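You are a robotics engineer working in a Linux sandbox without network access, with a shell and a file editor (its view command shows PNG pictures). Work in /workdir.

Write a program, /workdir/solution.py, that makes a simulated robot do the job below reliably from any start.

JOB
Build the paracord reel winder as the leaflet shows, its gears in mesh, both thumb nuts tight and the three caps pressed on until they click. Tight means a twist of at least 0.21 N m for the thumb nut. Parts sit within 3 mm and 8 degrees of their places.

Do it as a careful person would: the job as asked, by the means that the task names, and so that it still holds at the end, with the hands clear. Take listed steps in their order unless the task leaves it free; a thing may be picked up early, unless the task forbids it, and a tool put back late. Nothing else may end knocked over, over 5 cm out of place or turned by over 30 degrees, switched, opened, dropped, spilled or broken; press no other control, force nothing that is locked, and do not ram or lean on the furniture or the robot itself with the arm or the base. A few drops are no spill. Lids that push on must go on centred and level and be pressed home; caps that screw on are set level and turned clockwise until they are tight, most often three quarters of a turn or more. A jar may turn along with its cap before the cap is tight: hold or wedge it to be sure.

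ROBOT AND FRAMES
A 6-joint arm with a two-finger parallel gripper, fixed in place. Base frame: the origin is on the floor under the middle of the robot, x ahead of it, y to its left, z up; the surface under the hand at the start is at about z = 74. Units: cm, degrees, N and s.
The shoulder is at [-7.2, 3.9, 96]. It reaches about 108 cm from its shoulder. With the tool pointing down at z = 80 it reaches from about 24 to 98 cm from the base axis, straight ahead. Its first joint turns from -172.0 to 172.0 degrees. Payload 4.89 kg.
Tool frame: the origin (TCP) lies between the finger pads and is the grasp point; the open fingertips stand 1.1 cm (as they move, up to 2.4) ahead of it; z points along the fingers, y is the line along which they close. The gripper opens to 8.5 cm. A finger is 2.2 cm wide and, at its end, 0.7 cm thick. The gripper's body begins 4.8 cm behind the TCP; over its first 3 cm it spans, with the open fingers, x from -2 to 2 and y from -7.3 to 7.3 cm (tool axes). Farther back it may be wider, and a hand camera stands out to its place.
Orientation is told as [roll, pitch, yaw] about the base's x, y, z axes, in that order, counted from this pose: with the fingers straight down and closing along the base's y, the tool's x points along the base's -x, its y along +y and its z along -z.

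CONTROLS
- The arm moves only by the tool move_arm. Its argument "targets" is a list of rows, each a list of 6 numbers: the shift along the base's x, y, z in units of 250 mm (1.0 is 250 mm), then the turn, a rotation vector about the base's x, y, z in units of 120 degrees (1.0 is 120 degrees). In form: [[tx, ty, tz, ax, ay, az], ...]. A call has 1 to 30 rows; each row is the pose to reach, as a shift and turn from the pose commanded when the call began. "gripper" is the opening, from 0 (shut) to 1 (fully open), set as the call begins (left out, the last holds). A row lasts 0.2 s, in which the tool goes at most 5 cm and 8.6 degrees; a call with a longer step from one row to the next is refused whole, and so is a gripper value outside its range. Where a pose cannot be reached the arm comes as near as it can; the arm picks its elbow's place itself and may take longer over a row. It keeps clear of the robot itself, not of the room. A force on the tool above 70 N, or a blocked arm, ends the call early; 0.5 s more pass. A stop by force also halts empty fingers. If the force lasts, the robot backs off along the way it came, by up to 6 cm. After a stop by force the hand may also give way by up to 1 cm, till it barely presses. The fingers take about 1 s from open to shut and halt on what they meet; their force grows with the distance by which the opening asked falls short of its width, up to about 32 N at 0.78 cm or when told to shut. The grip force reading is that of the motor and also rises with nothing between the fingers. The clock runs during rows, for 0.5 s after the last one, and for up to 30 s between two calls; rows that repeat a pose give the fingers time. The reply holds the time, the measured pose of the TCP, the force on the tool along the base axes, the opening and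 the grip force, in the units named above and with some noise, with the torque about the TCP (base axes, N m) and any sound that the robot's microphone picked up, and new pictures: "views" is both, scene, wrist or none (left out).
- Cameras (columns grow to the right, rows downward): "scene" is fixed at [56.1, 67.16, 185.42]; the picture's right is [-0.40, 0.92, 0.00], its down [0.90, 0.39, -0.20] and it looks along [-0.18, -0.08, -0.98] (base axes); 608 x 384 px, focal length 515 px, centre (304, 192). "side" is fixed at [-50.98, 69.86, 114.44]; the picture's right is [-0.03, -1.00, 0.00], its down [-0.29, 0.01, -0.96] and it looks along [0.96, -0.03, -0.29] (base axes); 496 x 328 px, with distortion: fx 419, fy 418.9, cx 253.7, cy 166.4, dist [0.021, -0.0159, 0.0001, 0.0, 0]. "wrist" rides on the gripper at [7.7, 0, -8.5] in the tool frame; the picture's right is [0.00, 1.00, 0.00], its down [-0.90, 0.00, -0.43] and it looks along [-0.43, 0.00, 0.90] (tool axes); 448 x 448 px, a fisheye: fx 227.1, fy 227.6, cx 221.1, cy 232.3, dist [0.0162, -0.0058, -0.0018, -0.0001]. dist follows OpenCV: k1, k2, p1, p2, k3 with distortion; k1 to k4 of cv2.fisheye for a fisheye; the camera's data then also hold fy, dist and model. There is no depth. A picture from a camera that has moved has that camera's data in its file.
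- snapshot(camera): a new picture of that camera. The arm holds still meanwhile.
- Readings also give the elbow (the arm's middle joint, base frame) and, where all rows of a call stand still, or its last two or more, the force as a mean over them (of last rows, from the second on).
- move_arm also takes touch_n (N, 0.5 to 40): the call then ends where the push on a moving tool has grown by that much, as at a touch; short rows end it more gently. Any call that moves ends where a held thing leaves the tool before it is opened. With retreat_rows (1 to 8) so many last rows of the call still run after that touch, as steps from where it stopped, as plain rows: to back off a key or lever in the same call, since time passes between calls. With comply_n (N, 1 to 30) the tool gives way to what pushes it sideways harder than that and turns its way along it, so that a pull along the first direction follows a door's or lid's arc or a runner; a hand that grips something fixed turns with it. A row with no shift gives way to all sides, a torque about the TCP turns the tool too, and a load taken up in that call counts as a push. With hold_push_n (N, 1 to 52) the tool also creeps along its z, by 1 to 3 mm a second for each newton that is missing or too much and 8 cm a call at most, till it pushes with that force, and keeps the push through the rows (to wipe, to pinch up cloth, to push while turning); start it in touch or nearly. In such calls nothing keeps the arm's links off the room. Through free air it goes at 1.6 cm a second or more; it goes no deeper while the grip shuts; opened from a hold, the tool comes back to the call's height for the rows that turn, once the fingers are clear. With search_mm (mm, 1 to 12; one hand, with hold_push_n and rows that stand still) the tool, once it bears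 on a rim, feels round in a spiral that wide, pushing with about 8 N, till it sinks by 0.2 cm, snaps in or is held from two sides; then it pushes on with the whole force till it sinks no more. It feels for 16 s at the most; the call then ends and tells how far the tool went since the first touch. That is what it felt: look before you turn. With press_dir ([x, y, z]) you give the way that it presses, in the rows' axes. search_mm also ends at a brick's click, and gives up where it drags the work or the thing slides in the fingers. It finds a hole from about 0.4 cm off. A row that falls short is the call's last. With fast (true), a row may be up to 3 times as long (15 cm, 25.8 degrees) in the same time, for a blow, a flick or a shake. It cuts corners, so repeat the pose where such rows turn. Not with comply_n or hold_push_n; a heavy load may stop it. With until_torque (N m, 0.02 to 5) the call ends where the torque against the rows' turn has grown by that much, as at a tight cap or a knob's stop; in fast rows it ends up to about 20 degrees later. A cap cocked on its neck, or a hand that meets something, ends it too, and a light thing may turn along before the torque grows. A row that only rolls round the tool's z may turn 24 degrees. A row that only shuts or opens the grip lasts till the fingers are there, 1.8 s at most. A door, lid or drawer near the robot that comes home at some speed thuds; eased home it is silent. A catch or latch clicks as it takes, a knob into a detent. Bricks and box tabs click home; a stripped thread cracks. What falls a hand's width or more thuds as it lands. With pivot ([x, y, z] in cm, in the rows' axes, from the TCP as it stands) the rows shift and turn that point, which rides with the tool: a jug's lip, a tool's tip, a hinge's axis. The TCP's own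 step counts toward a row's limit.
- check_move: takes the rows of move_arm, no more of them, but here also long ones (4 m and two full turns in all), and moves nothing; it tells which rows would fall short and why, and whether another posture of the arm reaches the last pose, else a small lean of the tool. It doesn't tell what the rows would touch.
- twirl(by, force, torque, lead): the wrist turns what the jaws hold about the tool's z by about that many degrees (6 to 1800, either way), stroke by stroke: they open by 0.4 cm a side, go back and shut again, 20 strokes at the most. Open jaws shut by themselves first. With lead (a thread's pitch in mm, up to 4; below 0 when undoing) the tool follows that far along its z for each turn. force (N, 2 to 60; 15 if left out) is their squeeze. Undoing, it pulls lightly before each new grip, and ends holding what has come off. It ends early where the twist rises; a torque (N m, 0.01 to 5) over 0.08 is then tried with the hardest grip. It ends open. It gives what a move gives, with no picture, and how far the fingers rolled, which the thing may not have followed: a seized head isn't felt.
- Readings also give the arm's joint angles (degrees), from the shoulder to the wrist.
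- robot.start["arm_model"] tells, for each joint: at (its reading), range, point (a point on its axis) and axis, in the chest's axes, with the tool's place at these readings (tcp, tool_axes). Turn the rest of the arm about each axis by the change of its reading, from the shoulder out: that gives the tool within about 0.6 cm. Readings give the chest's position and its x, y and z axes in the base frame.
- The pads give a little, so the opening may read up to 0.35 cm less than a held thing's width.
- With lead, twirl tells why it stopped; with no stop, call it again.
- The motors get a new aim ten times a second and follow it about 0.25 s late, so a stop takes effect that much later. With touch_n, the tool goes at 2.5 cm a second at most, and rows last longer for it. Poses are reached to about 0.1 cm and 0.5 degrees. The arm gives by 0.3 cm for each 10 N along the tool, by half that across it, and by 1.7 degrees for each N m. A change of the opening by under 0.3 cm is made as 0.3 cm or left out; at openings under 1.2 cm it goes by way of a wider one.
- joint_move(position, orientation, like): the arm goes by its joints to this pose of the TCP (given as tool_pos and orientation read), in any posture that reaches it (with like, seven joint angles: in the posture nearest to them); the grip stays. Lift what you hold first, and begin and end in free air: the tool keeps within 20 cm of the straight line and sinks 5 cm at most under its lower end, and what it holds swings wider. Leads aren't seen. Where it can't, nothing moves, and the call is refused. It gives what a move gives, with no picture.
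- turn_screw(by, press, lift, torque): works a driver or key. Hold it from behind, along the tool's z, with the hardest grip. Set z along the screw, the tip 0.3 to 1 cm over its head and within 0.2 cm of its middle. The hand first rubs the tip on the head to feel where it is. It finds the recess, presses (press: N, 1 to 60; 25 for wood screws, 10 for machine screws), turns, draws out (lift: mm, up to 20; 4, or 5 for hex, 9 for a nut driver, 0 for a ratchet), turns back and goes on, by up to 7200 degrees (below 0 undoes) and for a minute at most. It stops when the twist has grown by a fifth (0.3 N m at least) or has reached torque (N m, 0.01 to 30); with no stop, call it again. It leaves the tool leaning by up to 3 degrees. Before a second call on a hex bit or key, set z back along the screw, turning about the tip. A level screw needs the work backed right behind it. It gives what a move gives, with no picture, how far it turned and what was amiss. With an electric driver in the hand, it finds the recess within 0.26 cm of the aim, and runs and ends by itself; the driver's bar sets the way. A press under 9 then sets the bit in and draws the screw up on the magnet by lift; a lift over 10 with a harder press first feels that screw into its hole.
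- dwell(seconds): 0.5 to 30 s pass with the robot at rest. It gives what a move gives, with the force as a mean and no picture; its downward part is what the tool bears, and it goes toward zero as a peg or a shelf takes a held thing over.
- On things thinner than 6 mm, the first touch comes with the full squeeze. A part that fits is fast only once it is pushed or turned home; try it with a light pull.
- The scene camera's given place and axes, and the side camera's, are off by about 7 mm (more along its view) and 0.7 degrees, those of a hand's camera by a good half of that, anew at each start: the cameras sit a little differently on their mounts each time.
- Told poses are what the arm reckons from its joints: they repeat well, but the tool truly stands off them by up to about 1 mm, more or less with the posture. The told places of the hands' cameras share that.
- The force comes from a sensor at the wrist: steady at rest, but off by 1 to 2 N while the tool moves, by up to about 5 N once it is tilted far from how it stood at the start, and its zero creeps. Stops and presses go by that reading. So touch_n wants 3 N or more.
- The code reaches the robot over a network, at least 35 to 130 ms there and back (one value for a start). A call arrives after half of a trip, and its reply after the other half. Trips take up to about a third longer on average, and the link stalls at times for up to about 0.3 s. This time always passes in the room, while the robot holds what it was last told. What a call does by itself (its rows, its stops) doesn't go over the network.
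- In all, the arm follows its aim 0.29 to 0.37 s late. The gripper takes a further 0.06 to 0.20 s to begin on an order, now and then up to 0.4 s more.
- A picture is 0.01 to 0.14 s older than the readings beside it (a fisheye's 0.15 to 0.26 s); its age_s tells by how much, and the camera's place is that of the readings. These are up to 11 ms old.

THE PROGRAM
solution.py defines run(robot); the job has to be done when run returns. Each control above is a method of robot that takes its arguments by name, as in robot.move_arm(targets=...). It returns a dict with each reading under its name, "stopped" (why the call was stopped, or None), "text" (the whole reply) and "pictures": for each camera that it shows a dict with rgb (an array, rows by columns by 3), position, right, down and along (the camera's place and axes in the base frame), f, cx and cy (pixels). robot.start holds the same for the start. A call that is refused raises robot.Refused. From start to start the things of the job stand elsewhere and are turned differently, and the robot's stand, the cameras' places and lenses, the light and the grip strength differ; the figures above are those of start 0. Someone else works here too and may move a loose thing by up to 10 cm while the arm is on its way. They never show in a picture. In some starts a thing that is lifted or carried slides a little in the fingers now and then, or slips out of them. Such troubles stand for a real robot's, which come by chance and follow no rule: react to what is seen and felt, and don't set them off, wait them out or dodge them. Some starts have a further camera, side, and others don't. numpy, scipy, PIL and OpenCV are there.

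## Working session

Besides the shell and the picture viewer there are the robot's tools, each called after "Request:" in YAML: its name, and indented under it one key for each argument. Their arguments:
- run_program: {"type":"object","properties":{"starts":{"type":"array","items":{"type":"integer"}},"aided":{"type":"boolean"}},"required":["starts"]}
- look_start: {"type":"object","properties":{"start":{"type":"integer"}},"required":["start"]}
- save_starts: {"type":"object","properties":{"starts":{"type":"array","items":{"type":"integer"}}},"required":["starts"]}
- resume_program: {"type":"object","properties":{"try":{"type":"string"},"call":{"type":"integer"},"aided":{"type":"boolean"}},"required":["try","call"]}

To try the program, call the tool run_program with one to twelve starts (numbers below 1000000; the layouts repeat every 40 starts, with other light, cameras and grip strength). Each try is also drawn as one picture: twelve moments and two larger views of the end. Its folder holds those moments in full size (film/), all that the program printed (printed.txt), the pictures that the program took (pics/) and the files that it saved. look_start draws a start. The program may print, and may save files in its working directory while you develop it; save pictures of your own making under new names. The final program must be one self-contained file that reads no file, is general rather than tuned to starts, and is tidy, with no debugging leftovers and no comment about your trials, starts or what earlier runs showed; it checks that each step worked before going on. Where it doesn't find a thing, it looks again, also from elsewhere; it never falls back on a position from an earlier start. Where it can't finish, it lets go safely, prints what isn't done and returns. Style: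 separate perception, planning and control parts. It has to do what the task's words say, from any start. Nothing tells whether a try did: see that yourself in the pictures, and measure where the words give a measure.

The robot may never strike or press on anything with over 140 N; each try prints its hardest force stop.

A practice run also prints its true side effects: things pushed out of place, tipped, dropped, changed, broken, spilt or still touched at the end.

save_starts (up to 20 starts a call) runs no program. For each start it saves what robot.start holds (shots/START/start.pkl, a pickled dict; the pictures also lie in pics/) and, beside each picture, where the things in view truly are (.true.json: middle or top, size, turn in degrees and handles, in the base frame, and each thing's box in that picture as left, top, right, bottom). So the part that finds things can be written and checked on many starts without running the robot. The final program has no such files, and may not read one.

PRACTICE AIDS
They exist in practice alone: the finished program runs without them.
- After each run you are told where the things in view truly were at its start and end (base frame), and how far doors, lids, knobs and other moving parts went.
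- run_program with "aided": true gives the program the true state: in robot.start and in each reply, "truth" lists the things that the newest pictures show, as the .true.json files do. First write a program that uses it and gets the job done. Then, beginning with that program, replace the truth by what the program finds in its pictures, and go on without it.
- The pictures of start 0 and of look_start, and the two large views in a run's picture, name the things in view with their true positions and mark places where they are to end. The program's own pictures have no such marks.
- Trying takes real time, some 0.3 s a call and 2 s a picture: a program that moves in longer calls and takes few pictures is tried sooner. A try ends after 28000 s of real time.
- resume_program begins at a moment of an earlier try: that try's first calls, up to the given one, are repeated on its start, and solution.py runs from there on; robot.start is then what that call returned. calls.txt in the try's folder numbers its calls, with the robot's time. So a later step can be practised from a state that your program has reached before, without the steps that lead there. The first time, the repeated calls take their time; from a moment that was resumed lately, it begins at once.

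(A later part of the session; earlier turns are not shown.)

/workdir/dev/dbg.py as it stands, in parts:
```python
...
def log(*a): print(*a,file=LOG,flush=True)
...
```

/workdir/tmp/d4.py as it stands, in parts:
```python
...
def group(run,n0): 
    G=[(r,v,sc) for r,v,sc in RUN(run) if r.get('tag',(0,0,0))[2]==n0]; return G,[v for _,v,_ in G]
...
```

Request:
run_program:
  starts: [137,138,139,140,141,142,143,144,145,146,147,148]

```text
start 137: the program ran to its end; ended at 1070 s after 427 calls; force stops 0; side effects: none; picture: runs/046_start137/film.png
truly, at the start (base frame, cm): winder base middle [53.8, 58.9, 79.4], turned -41.0 degrees; shaft bush middle [40.7, 86.7, 74.4], turned 23.0 degrees; large gear middle [18.2, 78.2, 76.3], turned 84.0 degrees; shaft bush middle [29.7, 64.3, 74.4], turned 133.0 degrees; middle gear middle [34.1, 72.2, 75.2], turned 159.0 degrees; shaft bush middle [20.7, 58.2, 74.4], turned -126.0 degrees; small gear middle [30.3, 86.8, 76.3], turned -114.0 degrees; pillar middle [19.1, 62.0, 75.7], turned 99.0 degrees; pillar middle [26.6, 55.5, 75.7], turned 23.0 degrees; bridge plate middle [42.3, 54.2, 75.6], turned -48.0 degrees; crank middle [40.2, 40.8, 76.0], turned 41.0 degrees; winder reel middle [79.1, 39.5, 76.0], turned -60.0 degrees; cord guide middle [69.7, 35.9, 78.9], turned -70.0 degrees; shaft cap middle [48.2, 34.4, 74.7], turned -132.0 degrees; shaft cap middle [44.9, 37.8, 74.7], turned 28.0 degrees; shaft cap middle [54.0, 37.4, 74.7], turned -102.0 degrees
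truly, at the end (base frame, cm): winder base middle [53.8, 58.9, 79.4], turned -41.0 degrees; shaft bush middle [56.1, 57.0, 75.8], turned 15.0 degrees; large gear middle [48.2, 63.7, 78.6], turned 50.0 degrees; shaft bush middle [52.6, 59.9, 75.8], turned 133.0 degrees; middle gear middle [52.6, 59.9, 77.5], turned 149.0 degrees; shaft bush middle [48.2, 63.7, 75.8], turned -127.0 degrees; small gear middle [56.0, 57.0, 78.6], turned -131.0 degrees; pillar middle [60.9, 52.7, 77.1], turned 99.0 degrees; pillar middle [44.0, 67.3, 77.1], turned 23.0 degrees; bridge plate middle [52.5, 60.1, 79.2], turned -41.0 degrees; crank middle [47.2, 62.4, 81.8], turned 49.0 degrees; winder reel middle [56.0, 57.0, 81.8], turned -41.0 degrees; cord guide middle [64.0, 50.1, 78.8], turned -41.0 degrees; shaft cap middle [56.1, 56.9, 84.7], turned -133.0 degrees; shaft cap middle [52.6, 59.9, 80.7], turned 39.0 degrees; shaft cap middle [48.2, 63.7, 82.1], turned -103.0 degrees
grip 35.7 done 17 sim 1070 real 794 calls 427 part has slipped#72; bush0

start 138: the program ran to its end; ended at 1019 s after 407 calls; force stops 0; side effects: none; picture: runs/046_start138/film.png
truly, at the start (base frame, cm): winder base middle [74.9, 10.0, 79.4], turned -86.0 degrees; shaft bush middle [68.8, 46.5, 74.4], turned -1.0 degrees; large gear middle [62.5, 23.4, 76.3], turned -75.0 degrees; shaft bush middle [48.8, 25.5, 74.4], turned 90.0 degrees; middle gear middle [86.3, 49.1, 75.2], turned 135.0 degrees; shaft bush middle [74.7, 32.8, 74.4], turned 169.0 degrees; small gear middle [61.0, 35.1, 76.3], turned -86.0 degrees; pillar middle [62.3, 41.6, 75.7], turned -38.0 degrees; pillar middle [70.4, 33.5, 75.7], turned -109.0 degrees; bridge plate middle [52.6, 9.1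, 75.6], turned -96.0 degrees; crank middle [62.1, 3.8, 76.0], turned -71.0 degrees; winder reel middle [53.3, -17.8, 76.0], turned -29.0 degrees; cord guide middle [86.9, -26.7, 78.9], turned -118.0 degrees; shaft cap middle [51.8, -8.1, 74.7], turned 76.0 degrees; shaft cap middle [61.4, 11.9, 74.7], turned -119.0 degrees; shaft cap middle [76.6, -17.8, 74.7], turned -117.0 degrees
truly, at the end (base frame, cm): winder base middle [74.9, 10.0, 79.4], turned -86.0 degrees; shaft bush middle [74.7, 11.6, 75.8], turned 2.0 degrees; large gear middle [74.4, 17.4, 78.6], turned -86.0 degrees; shaft bush middle [75.0, 7.0, 75.8], turned 94.0 degrees; middle gear middle [74.8, 11.6, 77.5], turned 145.0 degrees; shaft bush middle [74.4, 17.4, 75.8], turned 172.0 degrees; small gear middle [75.1, 7.1, 78.6], turned -86.0 degrees; pillar middle [74.1, 23.0, 77.1], turned -34.0 degrees; pillar middle [75.5, 0.7, 77.1], turned -115.0 degrees; bridge plate middle [74.8, 11.8, 79.2], turned -86.0 degrees; crank middle [72.8, 17.2, 81.8], turned 4.0 degrees; winder reel middle [75.1, 7.0, 81.8], turned 3.0 degrees; cord guide middle [75.7, -3.3, 78.8], turned -87.0 degrees; shaft cap middle [75.0, 7.0, 84.7], turned 80.0 degrees; shaft cap middle [74.4, 17.4, 82.1], turned -116.0 degrees; shaft cap middle [74.8, 11.6, 80.7], turned -114.0 degrees
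grip 43.5 done 17 sim 1019 real 741 calls 407 pillar0

start 139: the program ran to its end; ended at 1241 s after 464 calls; force stops 0; side effects: none; picture: runs/046_start139/film.png
truly, at the start (base frame, cm): winder base middle [45.6, 62.2, 79.4], turned -44.0 degrees; shaft bush middle [9.8, 85.6, 74.4], turned 43.0 degrees; large gear middle [29.4, 78.6, 76.3], turned -59.0 degrees; shaft bush middle [26.0, 60.2, 74.4], turned -164.0 degrees; middle gear middle [12.6, 73.9, 75.2], turned 87.0 degrees; shaft bush middle [16.5, 80.1, 74.4], turned 102.0 degrees; small gear middle [0.3, 73.7, 76.3], turned -82.0 degrees; pillar middle [20.2, 86.4, 75.7], turned -91.0 degrees; pillar middle [22.3, 66.9, 75.7], turned 32.0 degrees; bridge plate middle [27.2, 48.5, 75.6], turned -42.0 degrees; crank middle [43.6, 50.1, 76.0], turned -134.0 degrees; winder reel middle [57.7, 42.7, 76.0], turned -94.0 degrees; cord guide middle [69.8, 34.1, 78.9], turned -56.0 degrees; shaft cap middle [50.6, 23.0, 74.7], turned 60.0 degrees; shaft cap middle [73.0, 45.2, 74.7], turned 59.0 degrees; shaft cap middle [58.1, 31.4, 74.7], turned -61.0 degrees
truly, at the end (base frame, cm): winder base middle [45.6, 62.2, 79.4], turned -44.0 degrees; shaft bush middle [40.3, 67.3, 75.8], turned 39.0 degrees; large gear middle [40.3, 67.3, 78.6], turned -43.0 degrees; shaft bush middle [44.5, 63.3, 75.8], turned -168.0 degrees; middle gear middle [44.5, 63.3, 77.5], turned 86.0 degrees; shaft bush middle [47.8, 60.2, 75.8], turned 101.0 degrees; small gear middle [47.8, 60.2, 78.6], turned -44.0 degrees; pillar middle [36.2, 71.2, 77.1], turned -94.0 degrees; pillar middle [52.5, 55.7, 77.1], turned 28.0 degrees; bridge plate middle [44.4, 63.4, 79.2], turned -44.0 degrees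; crank middle [39.2, 66.1, 81.8], turned 47.0 degrees; winder reel middle [47.8, 60.2, 81.8], turned -133.0 degrees; cord guide middle [55.3, 53.0, 78.8], turned 136.0 degrees; shaft cap middle [47.8, 60.1, 84.7], turned 79.0 degrees; shaft cap middle [44.5, 63.3, 80.7], turned 55.0 degrees; shaft cap middle [40.3, 67.3, 82.1], turned -64.0 degrees
grip 44.5 done 17 sim 1241 real 911 calls 464 fingers did not close on cap#351; cap0; part has slipped#403; cord88; set_down; cord88

start 140: the program ran to its end; ended at 1049 s after 415 calls; force stops 0; side effects: none; picture: runs/046_start140/film.png
truly, at the start (base frame, cm): winder base middle [44.8, 52.1, 79.4], turned -50.0 degrees; shaft bush middle [9.6, 77.0, 74.4], turned -141.0 degrees; large gear middle [34.0, 83.7, 76.3], turned -140.0 degrees; shaft bush middle [29.6, 73.7, 74.4], turned 82.0 degrees; middle gear middle [17.4, 73.0, 75.2], turned 29.0 degrees; shaft bush middle [27.7, 66.7, 74.4], turned 153.0 degrees; small gear middle [9.5, 65.8, 76.3], turned 7.0 degrees; pillar middle [22.4, 48.4, 75.7], turned 29.0 degrees; pillar middle [36.6, 72.2, 75.7], turned 50.0 degrees; bridge plate middle [31.5, 48.7, 75.6], turned -41.0 degrees; crank middle [51.3, 29.2, 76.0], turned -47.0 degrees; winder reel middle [71.4, 23.3, 76.0], turned 89.0 degrees; cord guide middle [69.4, 35.5, 78.9], turned -51.0 degrees; shaft cap middle [45.0, 32.5, 74.7], turned 138.0 degrees; shaft cap middle [53.9, 21.7, 74.7], turned 118.0 degrees; shaft cap middle [73.1, 41.0, 74.7], turned -130.0 degrees
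truly, at the end (base frame, cm): winder base middle [44.8, 52.1, 79.4], turned -50.0 degrees; shaft bush middle [46.8, 49.8, 75.8], turned -149.0 degrees; large gear middle [40.1, 57.8, 78.6], turned -140.0 degrees; shaft bush middle [43.8, 53.4, 75.8], turned 81.0 degrees; middle gear middle [43.9, 53.4, 77.5], turned 20.0 degrees; shaft bush middle [40.2, 57.8, 75.8], turned 152.0 degrees; small gear middle [46.8, 49.8, 78.6], turned 40.0 degrees; pillar middle [50.9, 44.9, 77.1], turned 29.0 degrees; pillar middle [36.5, 62.1, 77.1], turned 50.0 degrees; bridge plate middle [43.8, 53.5, 79.2], turned -50.0 degrees; crank middle [38.9, 56.7, 81.8], turned 40.0 degrees; winder reel middle [46.8, 49.8, 81.8], turned 130.0 degrees; cord guide middle [53.4, 41.8, 78.8], turned -50.0 degrees; shaft cap middle [40.1, 57.8, 82.1], turned 138.0 degrees; shaft cap middle [43.8, 53.3, 80.7], turned 120.0 degrees; shaft cap middle [46.8, 49.8, 84.7], turned -131.0 degrees
grip 36.8 done 17 sim 1048 real 813 calls 415 feel_round; press_cap

start 141: the program ran to its end; ended at 1036 s after 412 calls; force stops 0; side effects: none; picture: runs/046_start141/film.png
truly, at the start (base frame, cm): winder base middle [42.4, 52.9, 79.4], turned -54.0 degrees; shaft bush middle [28.0, 92.9, 74.4], turned 107.0 degrees; large gear middle [18.7, 75.8, 76.3], turned -125.0 degrees; shaft bush middle [12.6, 61.8, 74.4], turned -144.0 degrees; middle gear middle [37.4, 89.8, 75.2], turned 37.0 degrees; shaft bush middle [19.7, 59.5, 74.4], turned -72.0 degrees; small gear middle [29.9, 80.1, 76.3], turned -126.0 degrees; pillar middle [24.5, 66.4, 75.7], turned -55.0 degrees; pillar middle [32.4, 70.1, 75.7], turned -19.0 degrees; bridge plate middle [31.6, 46.3, 75.6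], turned -42.0 degrees; crank middle [59.3, 19.4, 76.0], turned 74.0 degrees; winder reel middle [55.0, 31.7, 76.0], turned 163.0 degrees; cord guide middle [68.2, 38.2, 78.9], turned -61.0 degrees; shaft cap middle [45.8, 24.2, 74.7], turned 74.0 degrees; shaft cap middle [65.5, 29.0, 74.7], turned -136.0 degrees; shaft cap middle [73.9, 34.6, 74.7], turned 119.0 degrees
truly, at the end (base frame, cm): winder base middle [42.4, 52.8, 79.4], turned -54.0 degrees; shaft bush middle [44.1, 50.5, 75.8], turned 118.0 degrees; large gear middle [38.0, 58.7, 78.6], turned -144.0 degrees; shaft bush middle [41.4, 54.1, 75.8], turned -156.0 degrees; middle gear middle [41.5, 54.1, 77.5], turned 16.0 degrees; shaft bush middle [38.1, 58.7, 75.8], turned -76.0 degrees; small gear middle [44.2, 50.5, 78.6], turned -143.0 degrees; pillar middle [34.7, 63.3, 77.1], turned -58.0 degrees; pillar middle [48.0, 45.3, 77.1], turned -23.0 degrees; bridge plate middle [41.3, 54.2, 79.2], turned -54.0 degrees; crank middle [36.7, 57.7, 81.8], turned 36.0 degrees; winder reel middle [44.2, 50.5, 81.8], turned 126.0 degrees; cord guide middle [50.3, 42.0, 78.8], turned -52.0 degrees; shaft cap middle [38.0, 58.8, 82.1], turned 70.0 degrees; shaft cap middle [41.4, 54.1, 80.7], turned -140.0 degrees; shaft cap middle [44.1, 50.4, 84.7], turned 105.0 degrees
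grip 32.9 done 17 sim 1036 real 754 calls 412 fingers did not close on bush#58; bush0

start 142: the program ran to its end; ended at 1045 s after 403 calls; force stops 0; side effects: none; picture: runs/046_start142/film.png
truly, at the start (base frame, cm): winder base middle [53.1, 57.8, 79.4], turned -51.0 degrees; shaft bush middle [29.0, 55.2, 74.4], turned 133.0 degrees; large gear middle [31.7, 69.3, 76.3], turned -29.0 degrees; shaft bush middle [44.5, 51.8, 74.4], turned 170.0 degrees; middle gear middle [31.4, 87.0, 75.2], turned 73.0 degrees; shaft bush middle [26.8, 64.8, 74.4], turned -149.0 degrees; small gear middle [23.4, 59.1, 76.3], turned -50.0 degrees; pillar middle [26.4, 76.3, 75.7], turned 73.0 degrees; pillar middle [40.8, 73.2, 75.7], turned -16.0 degrees; bridge plate middle [41.6, 42.1, 75.6], turned -45.0 degrees; crank middle [54.7, 28.9, 76.0], turned -133.0 degrees; winder reel middle [68.0, 39.3, 76.0], turned -70.0 degrees; cord guide middle [81.5, 43.2, 78.9], turned -79.0 degrees; shaft cap middle [33.3, 59.4, 74.7], turned -100.0 degrees; shaft cap middle [49.9, 43.5, 74.7], turned -145.0 degrees; shaft cap middle [65.9, 27.0, 74.7], turned 162.0 degrees
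truly, at the end (base frame, cm): winder base middle [53.1, 57.8, 79.4], turned -51.0 degrees; shaft bush middle [48.5, 63.6, 75.8], turned 133.0 degrees; large gear middle [48.5, 63.6, 78.6], turned -51.0 degrees; shaft bush middle [52.1, 59.1, 75.8], turned 168.0 degrees; middle gear middle [52.1, 59.0, 77.5], turned 79.0 degrees; shaft bush middle [55.0, 55.6, 75.8], turned -150.0 degrees; small gear middle [54.9, 55.5, 78.6], turned -51.0 degrees; pillar middle [44.9, 67.9, 77.1], turned 72.0 degrees; pillar middle [59.0, 50.5, 77.1], turned -17.0 degrees; bridge plate middle [52.0, 59.3, 79.2], turned -51.0 degrees; crank middle [47.2, 62.5, 81.8], turned 39.0 degrees; winder reel middle [55.0, 55.5, 81.8], turned -51.0 degrees; cord guide middle [61.5, 47.4, 78.8], turned -51.0 degrees; shaft cap middle [48.5, 63.5, 82.1], turned -101.0 degrees; shaft cap middle [55.0, 55.5, 84.7], turned -148.0 degrees; shaft cap middle [52.1, 59.1, 80.7], turned 161.0 degrees
grip 32.8 done 17 sim 1045 real 793 calls 403

start 143: the program ran to its end; ended at 1039 s after 405 calls; force stops 0; side effects: none; picture: runs/046_start143/film.png
truly, at the start (base frame, cm): winder base middle [58.7, 61.1, 79.4], turned -42.0 degrees; shaft bush middle [27.6, 82.1, 74.4], turned 107.0 degrees; large gear middle [27.1, 70.9, 76.3], turned -150.0 degrees; shaft bush middle [42.0, 70.9, 74.4], turned -63.0 degrees; middle gear middle [38.7, 83.9, 75.2], turned -104.0 degrees; shaft bush middle [27.1, 89.0, 74.4], turned -104.0 degrees; small gear middle [18.5, 76.4, 76.3], turned 142.0 degrees; pillar middle [36.5, 96.4, 75.7], turned 0.0 degrees; pillar middle [9.5, 76.1, 75.7], turned 156.0 degrees; bridge plate middle [41.5, 58.8, 75.6], turned -46.0 degrees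; crank middle [67.4, 34.5, 76.0], turned 113.0 degrees; winder reel middle [58.9, 40.9, 76.0], turned 99.0 degrees; cord guide middle [83.3, 37.6, 78.9], turned -18.0 degrees; shaft cap middle [69.9, 40.7, 74.7], turned 165.0 degrees; shaft cap middle [80.2, 30.5, 74.7], turned -5.0 degrees; shaft cap middle [91.2, 53.7, 74.7], turned -152.0 degrees
truly, at the end (base frame, cm): winder base middle [58.6, 61.0, 79.4], turned -42.0 degrees; shaft bush middle [57.5, 62.1, 75.8], turned 104.0 degrees; large gear middle [53.2, 66.0, 78.6], turned -133.0 degrees; shaft bush middle [53.2, 66.0, 75.8], turned -66.0 degrees; middle gear middle [57.5, 62.1, 77.5], turned -113.0 degrees; shaft bush middle [60.8, 59.0, 75.8], turned -113.0 degrees; small gear middle [60.9, 59.0, 78.6], turned 137.0 degrees; pillar middle [65.6, 54.6, 77.1], turned -3.0 degrees; pillar middle [49.0, 69.8, 77.1], turned 153.0 degrees; bridge plate middle [57.4, 62.2, 79.2], turned -42.0 degrees; crank middle [52.1, 64.8, 81.8], turned 47.0 degrees; winder reel middle [60.8, 59.0, 81.8], turned 138.0 degrees; cord guide middle [68.6, 52.0, 78.8], turned -42.0 degrees; shaft cap middle [53.2, 66.0, 82.1], turned 162.0 degrees; shaft cap middle [57.5, 62.1, 80.7], turned -28.0 degrees; shaft cap middle [60.8, 59.0, 84.7], turned 166.0 degrees
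grip 41.7 done 17 sim 1039 real 778 calls 405

start 144: the program ran to its end; ended at 1033 s after 403 calls; force stops 0; side effects: none; picture: runs/046_start144/film.png
truly, at the start (base frame, cm): winder base middle [48.9, 68.3, 79.4], turned -47.0 degrees; shaft bush middle [21.7, 84.6, 74.4], turned -129.0 degrees; large gear middle [30.9, 82.1, 76.3], turned -37.0 degrees; shaft bush middle [25.4, 88.4, 74.4], turned 31.0 degrees; middle gear middle [10.7, 82.9, 75.2], turned 26.0 degrees; shaft bush middle [18.9, 65.9, 74.4], turned 64.0 degrees; small gear middle [39.7, 64.1, 76.3], turned -62.0 degrees; pillar middle [25.2, 75.2, 75.7], turned 113.0 degrees; pillar middle [31.0, 71.9, 75.7], turned 123.0 degrees; bridge plate middle [36.3, 55.9, 75.6], turned -48.0 degrees; crank middle [58.6, 32.9, 76.0], turned 109.0 degrees; winder reel middle [75.8, 48.5, 76.0], turned 117.0 degrees; cord guide middle [63.3, 44.2, 78.9], turned -50.0 degrees; shaft cap middle [73.3, 35.5, 74.7], turned -116.0 degrees; shaft cap middle [62.6, 53.7, 74.7], turned 10.0 degrees; shaft cap middle [47.6, 39.5, 74.7], turned -148.0 degrees
truly, at the end (base frame, cm): winder base middle [48.9, 68.3, 79.4], turned -47.0 degrees; shaft bush middle [47.8, 69.5, 75.8], turned -125.0 degrees; large gear middle [43.9, 73.7, 78.6], turned -46.0 degrees; shaft bush middle [50.9, 66.2, 75.8], turned 40.0 degrees; middle gear middle [47.8, 69.5, 77.5], turned 24.0 degrees; shaft bush middle [43.9, 73.7, 75.8], turned 67.0 degrees; small gear middle [51.0, 66.2, 78.6], turned -46.0 degrees; pillar middle [40.1, 77.7, 77.1], turned 116.0 degrees; pillar middle [55.4, 61.5, 77.1], turned 126.0 degrees; bridge plate middle [47.8, 69.6, 79.2], turned -47.0 degrees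; crank middle [42.7, 72.6, 81.8], turned 44.0 degrees; winder reel middle [51.0, 66.2, 81.8], turned 134.0 degrees; cord guide middle [58.2, 58.6, 78.8], turned -47.0 degrees; shaft cap middle [51.0, 66.1, 84.7], turned -114.0 degrees; shaft cap middle [47.8, 69.5, 80.7], turned 13.0 degrees; shaft cap middle [43.9, 73.7, 82.1], turned -145.0 degrees
grip 34.7 done 17 sim 1033 real 767 calls 403

start 145: the program ran to its end; ended at 1202 s after 464 calls; force stops 0; side effects: none; picture: runs/046_start145/film.png
truly, at the start (base frame, cm): winder base middle [39.3, 64.1, 79.4], turned -38.0 degrees; shaft bush middle [7.6, 69.2, 74.4], turned 32.0 degrees; large gear middle [11.0, 79.1, 76.3], turned 64.0 degrees; shaft bush middle [27.6, 81.1, 74.4], turned -81.0 degrees; middle gear middle [24.1, 87.0, 75.2], turned 35.0 degrees; shaft bush middle [22.4, 78.6, 74.4], turned -125.0 degrees; small gear middle [21.4, 66.9, 76.3], turned -57.0 degrees; pillar middle [30.0, 57.4, 75.7], turned -106.0 degrees; pillar middle [17.0, 52.1, 75.7], turned 37.0 degrees; bridge plate middle [29.0, 47.5, 75.6], turned -44.0 degrees; crank middle [36.1, 52.0, 76.0], turned -74.0 degrees; winder reel middle [56.2, 24.8, 76.0], turned 15.0 degrees; cord guide middle [74.9, 43.8, 78.9], turned -17.0 degrees; shaft cap middle [48.0, 32.7, 74.7], turned 139.0 degrees; shaft cap middle [46.5, 38.3, 74.7], turned 173.0 degrees; shaft cap middle [71.3, 37.1, 74.7], turned 104.0 degrees
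truly, at the end (base frame, cm): winder base middle [39.3, 64.1, 79.4], turned -37.0 degrees; shaft bush middle [33.5, 68.6, 75.8], turned 35.0 degrees; large gear middle [33.4, 68.6, 78.6], turned 53.0 degrees; shaft bush middle [38.0, 65.1, 75.8], turned -79.0 degrees; middle gear middle [38.1, 65.1, 77.5], turned 33.0 degrees; shaft bush middle [41.7, 62.3, 75.8], turned -119.0 degrees; small gear middle [41.7, 62.3, 78.6], turned -37.0 degrees; pillar middle [29.0, 72.1, 77.1], turned -115.0 degrees; pillar middle [46.8, 58.4, 77.1], turned 33.0 degrees; bridge plate middle [37.9, 65.3, 79.2], turned -37.0 degrees; crank middle [32.5, 67.3, 81.8], turned 53.0 degrees; winder reel middle [41.7, 62.3, 81.8], turned 53.0 degrees; cord guide middle [50.0, 56.0, 78.8], turned -37.0 degrees; shaft cap middle [33.5, 68.6, 82.1], turned 136.0 degrees; shaft cap middle [38.0, 65.1, 80.7], turned 175.0 degrees; shaft cap middle [41.7, 62.3, 84.7], turned 106.0 degrees
grip 32.5 done 17 sim 1202 real 909 calls 464 feel_round; feel_round; bridge plate does not go into its place#170; set_down; bridge0; part has slipped#391; cap0

start 146: the program ran to its end; ended at 1046 s after 401 calls; force stops 0; side effects: none; picture: runs/046_start146/film.png
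truly, at the start (base frame, cm): winder base middle [35.5, 64.0, 79.4], turned -48.0 degrees; shaft bush middle [-1.3, 76.7, 74.4], turned -79.0 degrees; large gear middle [18.9, 78.9, 76.3], turned 129.0 degrees; shaft bush middle [20.1, 49.2, 74.4], turned -40.0 degrees; middle gear middle [15.3, 90.0, 75.2], turned -60.0 degrees; shaft bush middle [31.4, 96.0, 74.4], turned -120.0 degrees; small gear middle [7.9, 83.3, 76.3], turned 159.0 degrees; pillar middle [24.7, 83.9, 75.7], turned -69.0 degrees; pillar middle [12.1, 71.4, 75.7], turned -150.0 degrees; bridge plate middle [23.6, 53.8, 75.6], turned -44.0 degrees; crank middle [51.7, 49.8, 76.0], turned -28.0 degrees; winder reel middle [49.8, 38.2, 76.0], turned -61.0 degrees; cord guide middle [71.8, 48.2, 78.9], turned -70.0 degrees; shaft cap middle [59.8, 36.4, 74.7], turned -87.0 degrees; shaft cap middle [68.1, 36.3, 74.7], turned -177.0 degrees; shaft cap middle [45.3, 45.0, 74.7], turned 23.0 degrees
truly, at the end (base frame, cm): winder base middle [35.5, 64.1, 79.4], turned -48.0 degrees; shaft bush middle [30.6, 69.6, 75.8], turned -77.0 degrees; large gear middle [30.6, 69.5, 78.6], turned 132.0 degrees; shaft bush middle [34.4, 65.3, 75.8], turned -18.0 degrees; middle gear middle [34.5, 65.2, 77.5], turned -58.0 degrees; shaft bush middle [37.5, 61.8, 75.8], turned -98.0 degrees; small gear middle [37.5, 61.8, 78.6], turned 132.0 degrees; pillar middle [41.8, 57.1, 77.1], turned -67.0 degrees; pillar middle [26.8, 73.7, 77.1], turned -147.0 degrees; bridge plate middle [34.3, 65.5, 79.2], turned -48.0 degrees; crank middle [29.4, 68.4, 81.8], turned 42.0 degrees; winder reel middle [37.5, 61.8, 81.8], turned -49.0 degrees; cord guide middle [44.4, 54.1, 78.8], turned -48.0 degrees; shaft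 cap middle [34.4, 65.2, 80.7], turned -95.0 degrees; shaft cap middle [37.5, 61.8, 84.7], turned 176.0 degrees; shaft cap middle [30.6, 69.5, 82.1], turned 25.0 degrees
grip 29.8 done 17 sim 1046 real 798 calls 401

start 147: the program ran to its end; ended at 1146 s after 447 calls; force stops 0; side effects: none; picture: runs/046_start147/film.png
truly, at the start (base frame, cm): winder base middle [81.7, 4.6, 79.4], turned -90.0 degrees; shaft bush middle [70.3, 15.2, 74.4], turned 62.0 degrees; large gear middle [75.1, 25.0, 76.3], turned -91.0 degrees; shaft bush middle [83.9, 31.2, 74.4], turned 76.0 degrees; middle gear middle [75.5, 34.2, 75.2], turned 68.0 degrees; shaft bush middle [65.9, 37.9, 74.4], turned 124.0 degrees; small gear middle [63.7, 29.7, 76.3], turned 35.0 degrees; pillar middle [61.8, 17.1, 75.7], turned -130.0 degrees; pillar middle [97.3, 41.2, 75.7], turned 23.0 degrees; bridge plate middle [67.0, -2.6, 75.6], turned -101.0 degrees; crank middle [81.6, -23.0, 76.0], turned 73.0 degrees; winder reel middle [77.2, -34.2, 76.0], turned 66.0 degrees; cord guide middle [89.2, -26.4, 78.9], turned -87.0 degrees; shaft cap middle [70.2, -22.4, 74.7], turned 78.0 degrees; shaft cap middle [83.3, -15.3, 74.7], turned -171.0 degrees; shaft cap middle [62.9, -20.3, 74.7], turned 162.0 degrees
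truly, at the end (base frame, cm): winder base middle [81.6, 4.6, 79.4], turned -90.0 degrees; shaft bush middle [81.6, 12.0, 75.8], turned 62.0 degrees; large gear middle [81.6, 12.0, 78.6], turned -90.0 degrees; shaft bush middle [81.7, 1.6, 75.8], turned 82.0 degrees; middle gear middle [81.7, 6.2, 77.5], turned 60.0 degrees; shaft bush middle [81.6, 6.3, 75.8], turned 124.0 degrees; small gear middle [81.7, 1.7, 78.6], turned 1.0 degrees; pillar middle [81.6, 17.6, 77.1], turned -129.0 degrees; pillar middle [81.8, -4.9, 77.1], turned 24.0 degrees; bridge plate middle [81.7, 6.4, 79.2], turned -90.0 degrees; crank middle [80.0, 11.9, 81.8], turned 0.0 degrees; winder reel middle [81.7, 1.7, 81.8], turned 91.0 degrees; cord guide middle [81.8, -8.8, 78.8], turned -89.0 degrees; shaft cap middle [81.6, 6.2, 80.7], turned 78.0 degrees; shaft cap middle [81.7, 1.6, 84.7], turned -170.0 degrees; shaft cap middle [81.6, 12.0, 82.1], turned 162.0 degrees
grip 37.6 done 17 sim 1146 real 832 calls 447 small0; feel_round; feel_round; small gear does not go into its place#105; set_down; small0

start 148: the program ran to its end; ended at 1105 s after 435 calls; force stops 0; side effects: none; picture: runs/046_start148/film.png
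truly, at the start (base frame, cm): winder base middle [74.8, 13.9, 79.4], turned -88.0 degrees; shaft bush middle [60.8, 36.9, 74.4], turned 14.0 degrees; large gear middle [74.1, 35.7, 76.3], turned -109.0 degrees; shaft bush middle [48.0, 17.9, 74.4], turned -29.0 degrees; middle gear middle [85.9, 44.6, 75.2], turned -9.0 degrees; shaft bush middle [61.7, 52.4, 74.4], turned -58.0 degrees; small gear middle [61.5, 23.5, 76.3], turned 12.0 degrees; pillar middle [64.7, 45.3, 75.7], turned -154.0 degrees; pillar middle [51.4, 53.0, 75.7], turned -11.0 degrees; bridge plate middle [54.2, 13.9, 75.6], turned -89.0 degrees; crank middle [63.7, 9.7, 76.0], turned 36.0 degrees; winder reel middle [54.3, -27.0, 76.0], turned 164.0 degrees; cord guide middle [64.7, -18.7, 78.9], turned -54.0 degrees; shaft cap middle [78.2, -25.9, 74.7], turned 3.0 degrees; shaft cap middle [66.2, 2.6, 74.7], turned 15.0 degrees; shaft cap middle [70.7, -25.8, 74.7], turned 117.0 degrees
truly, at the end (base frame, cm): winder base middle [74.8, 13.9, 79.4], turned -88.0 degrees; shaft bush middle [74.8, 15.5, 75.8], turned 17.0 degrees; large gear middle [74.6, 21.2, 78.6], turned -88.0 degrees; shaft bush middle [74.6, 21.3, 75.8], turned -27.0 degrees; middle gear middle [74.8, 15.6, 77.5], turned -18.0 degrees; shaft bush middle [74.9, 10.9, 75.8], turned -52.0 degrees; small gear middle [75.0, 10.9, 78.6], turned 1.0 degrees; pillar middle [75.1, 4.5, 77.1], turned -152.0 degrees; pillar middle [74.4, 26.9, 77.1], turned -9.0 degrees; bridge plate middle [74.9, 15.7, 79.2], turned -88.0 degrees; crank middle [73.0, 21.2, 81.8], turned 2.0 degrees; winder reel middle [75.0, 10.9, 81.8], turned -176.0 degrees; cord guide middle [75.3, 0.5, 78.8], turned -89.0 degrees; shaft cap middle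 [74.9, 10.9, 84.7], turned -15.0 degrees; shaft cap middle [74.6, 21.3, 82.1], turned 17.0 degrees; shaft cap middle [74.8, 15.5, 80.7], turned 120.0 degrees
grip 28.0 done 17 sim 1105 real 842 calls 435 small0; reel has slid in fingers#329; set_down; reel0
```

```bash
cd /workdir && grep -n "" runs/046_start145/log.txt | sed -n '/complete (pillar@9.4)/,/complete (bridge/p' | cut -c1-200; echo; sed -n '/complete (bush@3.0)/,/complete (small/p' runs/046_start147/log.txt | cut -c1-200; echo;  sed -n '/complete (crank/,/complete (cap@3/p' runs/046_start140/log.txt | cut -c1-200 | grep -v "fit_held\|refit\|take\|aim_at"
```

```text
96:   complete (pillar@9.4) -> None t374 #147 F-0.4 w2.76  (24s)
97:   plan_move  -> (bridge plate[29.   47.51 75.23]/-43.6,G[c0.0 lean0 yaw-44 o6.0],R[c0.0 [37.94 65.24 78.83]/-37.6],True)  
98:   aim_at  -> True t379 #149 F0.0 w6.08  
99:   fit_held  -> [-0.05  0.01  1.56]/-0.1  
100:   take  -> None t387 #153 F-1.1 w4.00  foot[  2.06 -19.5    3.16] 
101:   fit_held  -> [-0.03  0.02  1.56]/-0.3  
102:   refit_base  -> [39.3  64.11 74.03]/-37.7  
103:   hover  -> [37.91 65.18 78.83]/-37.7 t393 #155 F0.0 w4.00  foot[-1.74  0.03 12.35] 
104:   sink (6.52,10.00,0.20) -> True t402 #158 F8.7 w4.00  foot[-1.73 -0.01  5.14] 
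105:   wiggle ([37.92 65.17 79.17],1.50) -> None t409 #159 F2.9 w4.00  foot[-1.74 -0.01  5.14] 
106:   wiggle  -> None t409 #159 F2.9 w4.00  foot[-1.74 -0.01  5.14] 
107:   sink (0.49,10.00,0.20) -> False t410 #160 F12.8 w4.00 S foot[-1.74 -0.01  5.14] 
108:   wiggle ([37.91 65.17 79.17],1.50) -> None t417 #161 F3.6 w4.00  foot[-1.74 -0.01  5.14] 
109:   wiggle  -> None t417 #161 F3.6 w4.00  foot[-1.74 -0.01  5.14] 
110:   sink (0.49,10.00,0.20) -> False t418 #162 F13.5 w4.00 S foot[-1.74 -0.01  5.14] 
111:   give_way () -> None t421 #163 F6.5 w4.00  foot[-1.75 -0.    5.14] 
112:   sink (0.49,10.00,0.20) -> False t422 #164 F17.0 w4.00 S foot[-1.75 -0.    5.14] 
113:   STOP stopped in row 10: it sank and bears again, or is held from two sides; the commanded pose is now the measured  #165 [-0.04, 0.04, -0.02]
114:   feel_round () -> None t428 #165 F7.1 w4.00 S foot[-1.81 -0.08  5.14] 
115:   sink (0.49,10.00,0.20) -> True t430 #166 F9.2 w4.00  foot[-1.82 -0.07  5.13] 
116:   give_way () -> None t432 #167 F7.6 w4.00  foot[-1.81 -0.06  5.13] 
117:   sink (0.48,10.00,0.20) -> False t434 #168 F16.5 w4.00 S foot[-1.81 -0.06  5.13] 
118:   STOP stopped in row 10: it sank and bears again, or is held from two sides; the commanded pose is now the measured  #169 [-0.1, 0.06, -0.01]
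119:   feel_round () -> None t441 #169 F7.1 w4.00 S foot[-1.88  0.08  5.13] 
120:   sink (0.48,10.00,0.20) -> False t443 #170 F10.2 w4.00 S foot[-1.88  0.08  5.13] 
121:  ! lower the bridge plate does not go into its place #170
122:   sink (3.05,5.00,0.30) -> True t455 #174 F2.5 w4.00  foot[-17.67 -16.47   1.26] 
123:   set_down  -> None t458 #176 F0.5 w5.04  
124:   get_free  -> None t458 #176 F0.5 w5.04  
125:   find_fallen  -> (193.51,bridge plate[15.35 61.88 74.03]/-10.0)  (21s)
126:   find_fallen  -> (846.88,bridge plate[15.34 61.88 74.03]/-10.0)  
127:   find_fallen  -> (0.00,None)  
128:   find_propped  -> (541.39,bridge plate[15.32 61.88 74.05]/-10.0)  
129:   recognise  -> (846.88,bridge plate[15.34 61.88 74.03]/-10.0) t501 #186 F0.0 w8.50  (50s)
130:   search (bridge plate[15.25 61.88 75.28]/-9.9/t4,bridge plate@-1.8) -> bridge plate[15.34 61.88 74.03]/-10.0 t501 #186 F0.0 w8.50  (52s)
131:   plan_move  -> (bridge plate[15.34 61.88 74.03]/-10.0,G[c0.4 lean0 yaw-10 o6.0],R[c4.0 [37.91 65.18 78.83]/-37.7],True)  
132:   aim_at  -> True t526 #189 F0.0 w6.04  
133:   fit_held  -> [-0.   -0.01  2.32]/0.1  
134:   take  -> None t534 #193 F-0.9 w4.00  foot[-17.57 -16.46   1.91] 
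135:   fit_held  -> [-0.02  0.    2.32]/0.1  
136:   refit_base  -> [39.29 64.14 74.03]/-37.6  
137:   hover  -> [37.9  65.21 78.83]/-37.6 t540 #195 F0.0 w4.00  foot[-1.74 -0.03 12.4 ] 
138:   sink (6.54,10.00,0.20) -> True t550 #198 F4.2 w4.00  foot[-1.75  0.03  4.79] 
139:   lower  -> None t550 #198 F4.2 w4.00  foot[-1.75  0.03  4.79] 
140:   is_seated  -> True  
141:   sink (2.75,15.00,0.15) -> False t563 #204 F0.8 w0.00 S 
142:   touch  -> -0.07 t563 #204 F0.8 w0.00 S 
143:   sink (2.75,15.00,0.15) -> False t575 #208 F1.1 w0.00 S 
144:   touch  -> -0.07 t575 #208 F1.1 w0.00 S 
145:   seat_plate  -> None t576 #209 F-0.3 w0.00  
146:   complete (bridge plate@-1.8) -> None t576 #209 F-0.3 w0.00  (183s)

   complete (bush@3.0) -> None t207 #78 F-0.0 w2.76  (23s)
   plan_move  -> (small gear[63.7  29.57 74.05]/34.9,G[c0.0 lean0 yaw35 o4.1],R[c0.8 [81.7   1.64 76.33]/0.3],True)  
   aim_at  -> False t213 #80 F0.0 w4.03  
   recognise  -> (inf,small gear[64.43 39.06 74.05]/30.0) t216 #82 F0.0 w8.47  
   search (small gear[63.7  29.57 74.05]/34.9,small gear@3.0) -> small gear[64.43 39.06 74.05]/30.0 t216 #82 F0.0 w8.47  
   plan_move  -> (small gear[64.43 39.06 74.05]/30.0,G[c0.0 lean0 yaw90 o4.1],R[c0.7 [81.7   1.64 76.33]/0.3],True)  
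   aim_at  -> True t221 #84 F0.0 w4.13  
   fit_held  -> [-0.06 -0.02  4.19]/60.3  
   take  -> None t229 #88 F-0.6 w2.09  foot[-34.52 -17.1    2.01] 
   fit_held  -> [-0.1  -0.07  4.19]/61.9  
   refit_base  -> [81.68  4.59 74.05]/-89.8  
   hover  -> [81.69  1.62 76.33]/0.2 t237 #90 F0.0 w2.09  foot[ 2.9  -0.05 12.36] 
   sink (9.05,10.00,0.20) -> False t250 #93 F0.9 w2.09 S foot[2.97 0.02 2.88] 
   wiggle ([81.71  1.62 76.93],12) -> None t256 #94 F5.1 w2.09  foot[3.01 0.05 2.88] 
   wiggle  -> None t256 #94 F5.1 w2.09  foot[3.01 0.05 2.88] 
   sink (0.75,10.00,0.20) -> False t258 #95 F1.3 w2.09 S foot[3.01 0.06 2.88] 
   wiggle ([81.75  1.58 76.93],20) -> None t264 #96 F5.2 w2.09  foot[3.   0.02 2.88] 
   wiggle  -> None t264 #96 F5.2 w2.09  foot[3.   0.02 2.88] 
   sink (0.75,10.00,0.20) -> False t266 #97 F0.7 w2.09 S foot[2.99 0.02 2.88] 
   give_way () -> None t268 #98 F7.5 w2.09  foot[3.   0.03 2.88] 
   sink (0.75,10.00,0.20) -> False t270 #99 F0.2 w2.09 S foot[3.01 0.04 2.88] 
   STOP stopped in row 10: it sank and bears again, or is held from two sides; the commanded pose is now the measured  #100 [-0.02, 0.03, -0.01]
   feel_round () -> None t276 #100 F7.0 w2.09 S foot[2.98 0.03 2.88] 
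   sink (0.75,10.00,0.20) -> False t277 #101 F0.6 w2.09 S foot[2.98 0.03 2.88] 
   give_way () -> None t280 #102 F7.1 w2.09  foot[2.99 0.05 2.88] 
   sink (0.75,10.00,0.20) -> False t281 #103 F0.8 w2.09 S foot[2.98 0.04 2.88] 
   STOP stopped in row 10: it sank and bears again, or is held from two sides; the commanded pose is now the measured  #104 [-0.06, 0.05, 0.01]
   feel_round () -> None t287 #104 F7.0 w2.09 S foot[2.99 0.05 2.88] 
   sink (0.75,10.00,0.20) -> False t288 #105 F0.4 w2.09 S foot[2.98 0.04 2.88] 
  ! lower the small gear does not go into its place #105
   sink (3.05,5.00,0.30) -> False t301 #109 F0.7 w2.09 S foot[-30.2    6.91   0.83] 
   set_down  -> None t305 #111 F0.2 w3.05  
   get_free  -> None t305 #111 F0.2 w3.05  
   find_fallen  -> (33.98,small gear[88.39 34.77 74.05]/30.7)  
   find_fallen  -> (123.14,small gear[88.38 34.77 74.05]/31.0)  
   find_fallen  -> (0.00,None)  
   find_propped  -> (79.29,small gear[88.39 34.78 74.01]/31.1)  
   recognise  -> (123.14,small gear[88.38 34.77 74.05]/31.0) t334 #122 F0.0 w8.50  (25s)
   search (small gear[88.46 34.81 74.88]/27.9,small gear@3.0) -> small gear[88.38 34.77 74.05]/31.0 t334 #122 F0.0 w8.50  (27s)
   plan_move  -> (small gear[88.38 34.77 74.05]/31.0,G[c0.0 lean0 yaw1 o4.1],R[c0.8 [81.69  1.62 76.33]/0.2],True)  
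   aim_at  -> True t344 #124 F0.0 w4.08  
   fit_held  -> [ 0.   -0.05  4.2 ]/-30.2  
   take  -> None t352 #128 F-1.0 w2.09  foot[-30.15   6.81   1.96] 
   fit_held  -> [ 0.03 -0.02  4.2 ]/-28.7  
   refit_base  -> [81.68  4.57 74.05]/-89.8  
   hover  -> [81.7   1.6  76.33]/0.2 t360 #130 F0.0 w2.09  foot[ 2.92 -0.03 12.38] 
   sink (9.09,10.00,0.20) -> True t372 #133 F4.7 w2.09  foot[ 2.95 -0.02  2.31] 
   lower  -> None t372 #133 F4.7 w2.09  foot[ 2.95 -0.02  2.31] 
   is_seated  -> True  
   complete (small gear@3.0) -> None t377 #136 F-0.0 w3.05  (132s)

   complete (crank@-7.4) -> None t879 #345 F-0.1 w4.04  (21s)
   plan_move  -> (cap[44.95 32.53 74.03]/-0.0,G[c0.0 lean0 yaw-0 o4.4],R[c0.7 [40.12 57.84 81.39]/-0.3],True)  
   hover  -> [40.11 57.84 81.39]/-0.3 t899 #353 F0.0 w2.40  foot[-7.39  0.04  9.77] 
   sink (1.11,10.00,0.20) -> False t903 #355 F0.2 w2.40 S foot[-7.34  0.01  7.99] 
   give_way () -> None t905 #356 F6.3 w2.40  foot[-7.31  0.01  7.48] 
   sink (0.07,10.00,0.20) -> True t907 #357 F8.9 w2.40  foot[-7.31  0.01  7.47] 
   lower  -> None t907 #357 F8.9 w2.40  foot[-7.31  0.01  7.47] 
   heard snap #358
   sink (0.80,16.00,0.10) -> True t909 #358 F23.0 w2.40  foot[-7.27 -0.01  7.31] 
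   complete (cap@-7.4) -> None t915 #361 F-0.1 w3.40  (30s)
   plan_move  -> (cap[53.72 21.8  74.03]/0.0,G[c0.0 lean0 yaw110 o4.4],R[c2.7 [43.8  53.4  80.04]/-0.3],True)  
   hover  -> [43.79 53.38 80.04]/-0.2 t938 #369 F0.0 w2.36  foot[-1.64  0.14  9.31] 
   sink (3.17,10.00,0.20) -> False t941 #371 F-14.0 w2.36 S foot[-1.73  0.38  9.3 ] 
   give_way () -> None t943 #372 F4.3 w2.36  foot[-1.7   0.44  9.16] 
   sink (3.10,10.00,0.20) -> False t944 #373 F-15.6 w2.36 S foot[-1.71  0.42  9.25] 
   STOP stopped in row 10: it sank and bears again, or is held from two sides; the commanded pose is now the measured  #374 [0.0, 0.02, 0.01]
   feel_round () -> None t951 #374 F-7.6 w2.36 S foot[-1.76  0.03  5.41] 
   sink (-0.65,10.00,0.20) -> True t953 #375 F-19.0 w2.36  foot[-1.77  0.04  5.94] 
   lower  -> None t953 #375 F-19.0 w2.36  foot[-1.77  0.04  5.94] (31s)
   sink (0.80,16.00,0.10) -> True t956 #376 F-12.1 w2.36  foot[-1.76  0.06  5.52] 
   heard snap #381
   sink (3.26,32.00,0.15) -> False t969 #381 F4.2 w0.00 S 
   touch  -> -0.01 t969 #381 F4.2 w0.00 S 
   press_cap  -> None t970 #382 F-0.1 w0.00  
   complete (cap@-1.6) -> None t970 #382 F-0.1 w0.00  (65s)
   plan_move  -> (cap[73.04 41.   74.03]/0.0,G[c0.6 lean0 yaw50 o4.4],R[c0.0 [46.71 49.88 84.04]/-0.2],True)  
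   hover  -> [46.73 49.9  84.04]/-0.2 t992 #390 F0.0 w2.40  foot[ 2.96  0.02 12.3 ] 
   sink (1.13,10.00,0.20) -> True t996 #392 F1.4 w2.40  foot[ 2.98  0.02 10.11] 
   lower  -> None t996 #392 F1.4 w2.40  foot[ 2.98  0.02 10.11] 
   heard snap #393
   sink (0.80,16.00,0.10) -> True t998 #393 F15.9 w2.40  foot[2.99 0.04 9.99] 
   complete (cap@3.0) -> None t1003 #396 F-0.1 w3.40  (30s)
```

View /workdir/runs/046_start145/film.png

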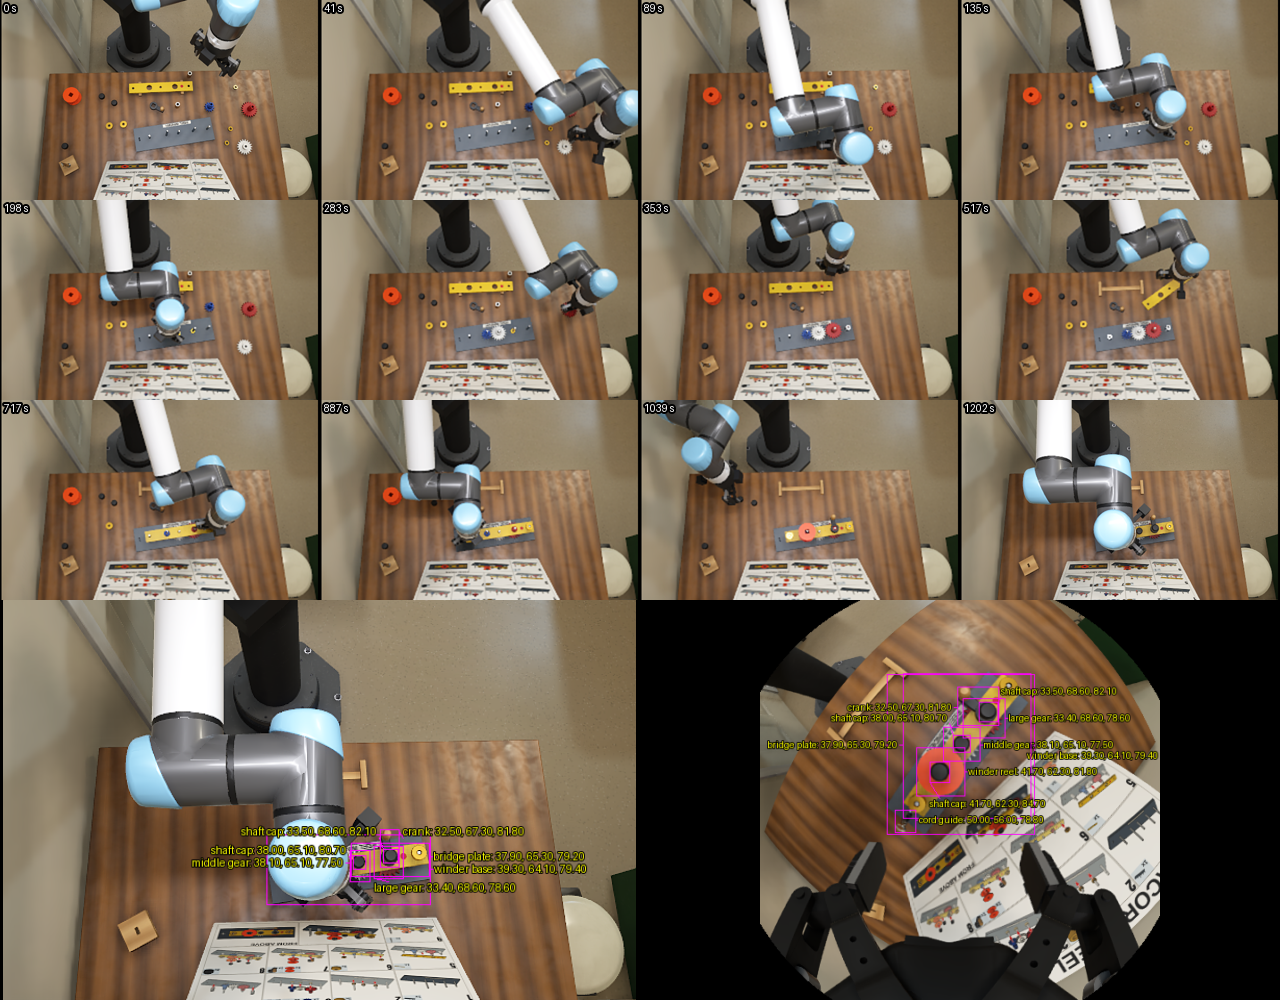

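```bash
cd /workdir && python3 - <<'EOF'
import glob,re
n=0
for f in sorted(glob.glob('runs/0[34]*/log.txt')):
    L=open(f).read().split('\n'); kind=None; pm=''
    for i,l in enumerate(L):
        if 'plan_move' in l: pm=l
        m=re.match(r'\s+hover  -> \[(.*?)\].* foot\[(.*?)\]',l)
        if m:
            x,y,z=map(float,m.group(2).split())
            pins={-12.95:6.8,-7.365:8.22,-1.585:6.87,2.973:10.87,9.444:6.8,13.43:1.35}
            p=min(pins,key=lambda q:abs(q-x)); e=pins[p]+1.5
            if 'bridge' in pm: e=12.37
            n+=1
            if abs(z-e)>0.2: print(f[5:-8],x,y,z,e,pm[17:150])
print(n)
EOF
grep -n "heights(.*, [012])\|lift_needed(.*, [012])\|level" src/5*.py | cut -c1-170
```

```text
046_start140 -1.64 0.14 9.31 8.370000000000001 (cap[53.72 21.8  74.03]/0.0,G[c0.0 lean0 yaw110 o4.4],R[c2.7 [43.8  53.4  80.04]/-0.3],True)  
1033
src/50_planning.py:67:    def heights(self, points, level):
src/50_planning.py:71:        heights[inside] = self.maps[level][rows[inside], columns[inside]]
src/50_planning.py:87:        for level, margin, left in ((2, 1.5, 1.5), (1, 0.6, 0.5), (0, 0.2, -100.0)):
src/50_planning.py:88:            if self.lift_needed((centres[:, None] + (radii[:, None, None] + margin) * LOWER_HALF).reshape(-1, 3), level) < 0:
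src/50_planning.py:93:    def lift_needed(self, points, level):
src/50_planning.py:95:        return (self.heights(points, level) - points[:, 2]).max()
src/50_planning.py:100:        if self.lift_needed(points, 0) > -0.1:
src/50_planning.py:105:        close = [cost for level, cost in ((1, 2.0), (2, 0.7)) if self.lift_needed(points, level) > -0.1]
src/50_planning.py:128:def arch(relief, poses, points, level, lowest):
src/50_planning.py:133:        needed.append(tool[2, 3] + max(relief.lift_needed(placed, level) + 1.0 + 0.5 * level, lowest - placed[:, 2].min()))
src/50_planning.py:165:    for level, floor in ((2, lowest), (1, lowest), (0, lowest), (0, 0.0)):
src/50_planning.py:167:            route = arch(relief, poses, points, level, relief.table.z + floor)
src/55_grasps.py:63:    """The ways to take a fallen part with the fingers closing level: across its axis, or from end to end."""
src/55_grasps.py:134:    Of the parts that do not stand level only the cord guide goes there at once: it cannot be stood on the table first.
src/55_grasps.py:155:    taken = taken[relief.heights(taken, 1) > scene.table.z + 0.1]
src/55_grasps.py:195:            if kind is not PLATE or relief.heights(carry(goal, kind.shape.edges[::4, :3]), 2).max() < spot[2] + 0.1:
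src/55_grasps.py:218:    inset, overlap = min(3.0, relief.table.inset(body).min()), max(0.3, relief.lift_needed(body, 0) + 0.05)
src/55_grasps.py:222:            if relief.lift_needed(body + way, 0) > overlap or relief.table.inset(body + way).min() < inset:
src/55_grasps.py:306:    places[:, 2] = relief.heights(places, 0)
src/55_grasps.py:307:    around = np.array([relief.heights(places + 1.8 * heading(yaw), 0) for yaw in range(0, 360, 30)])
```

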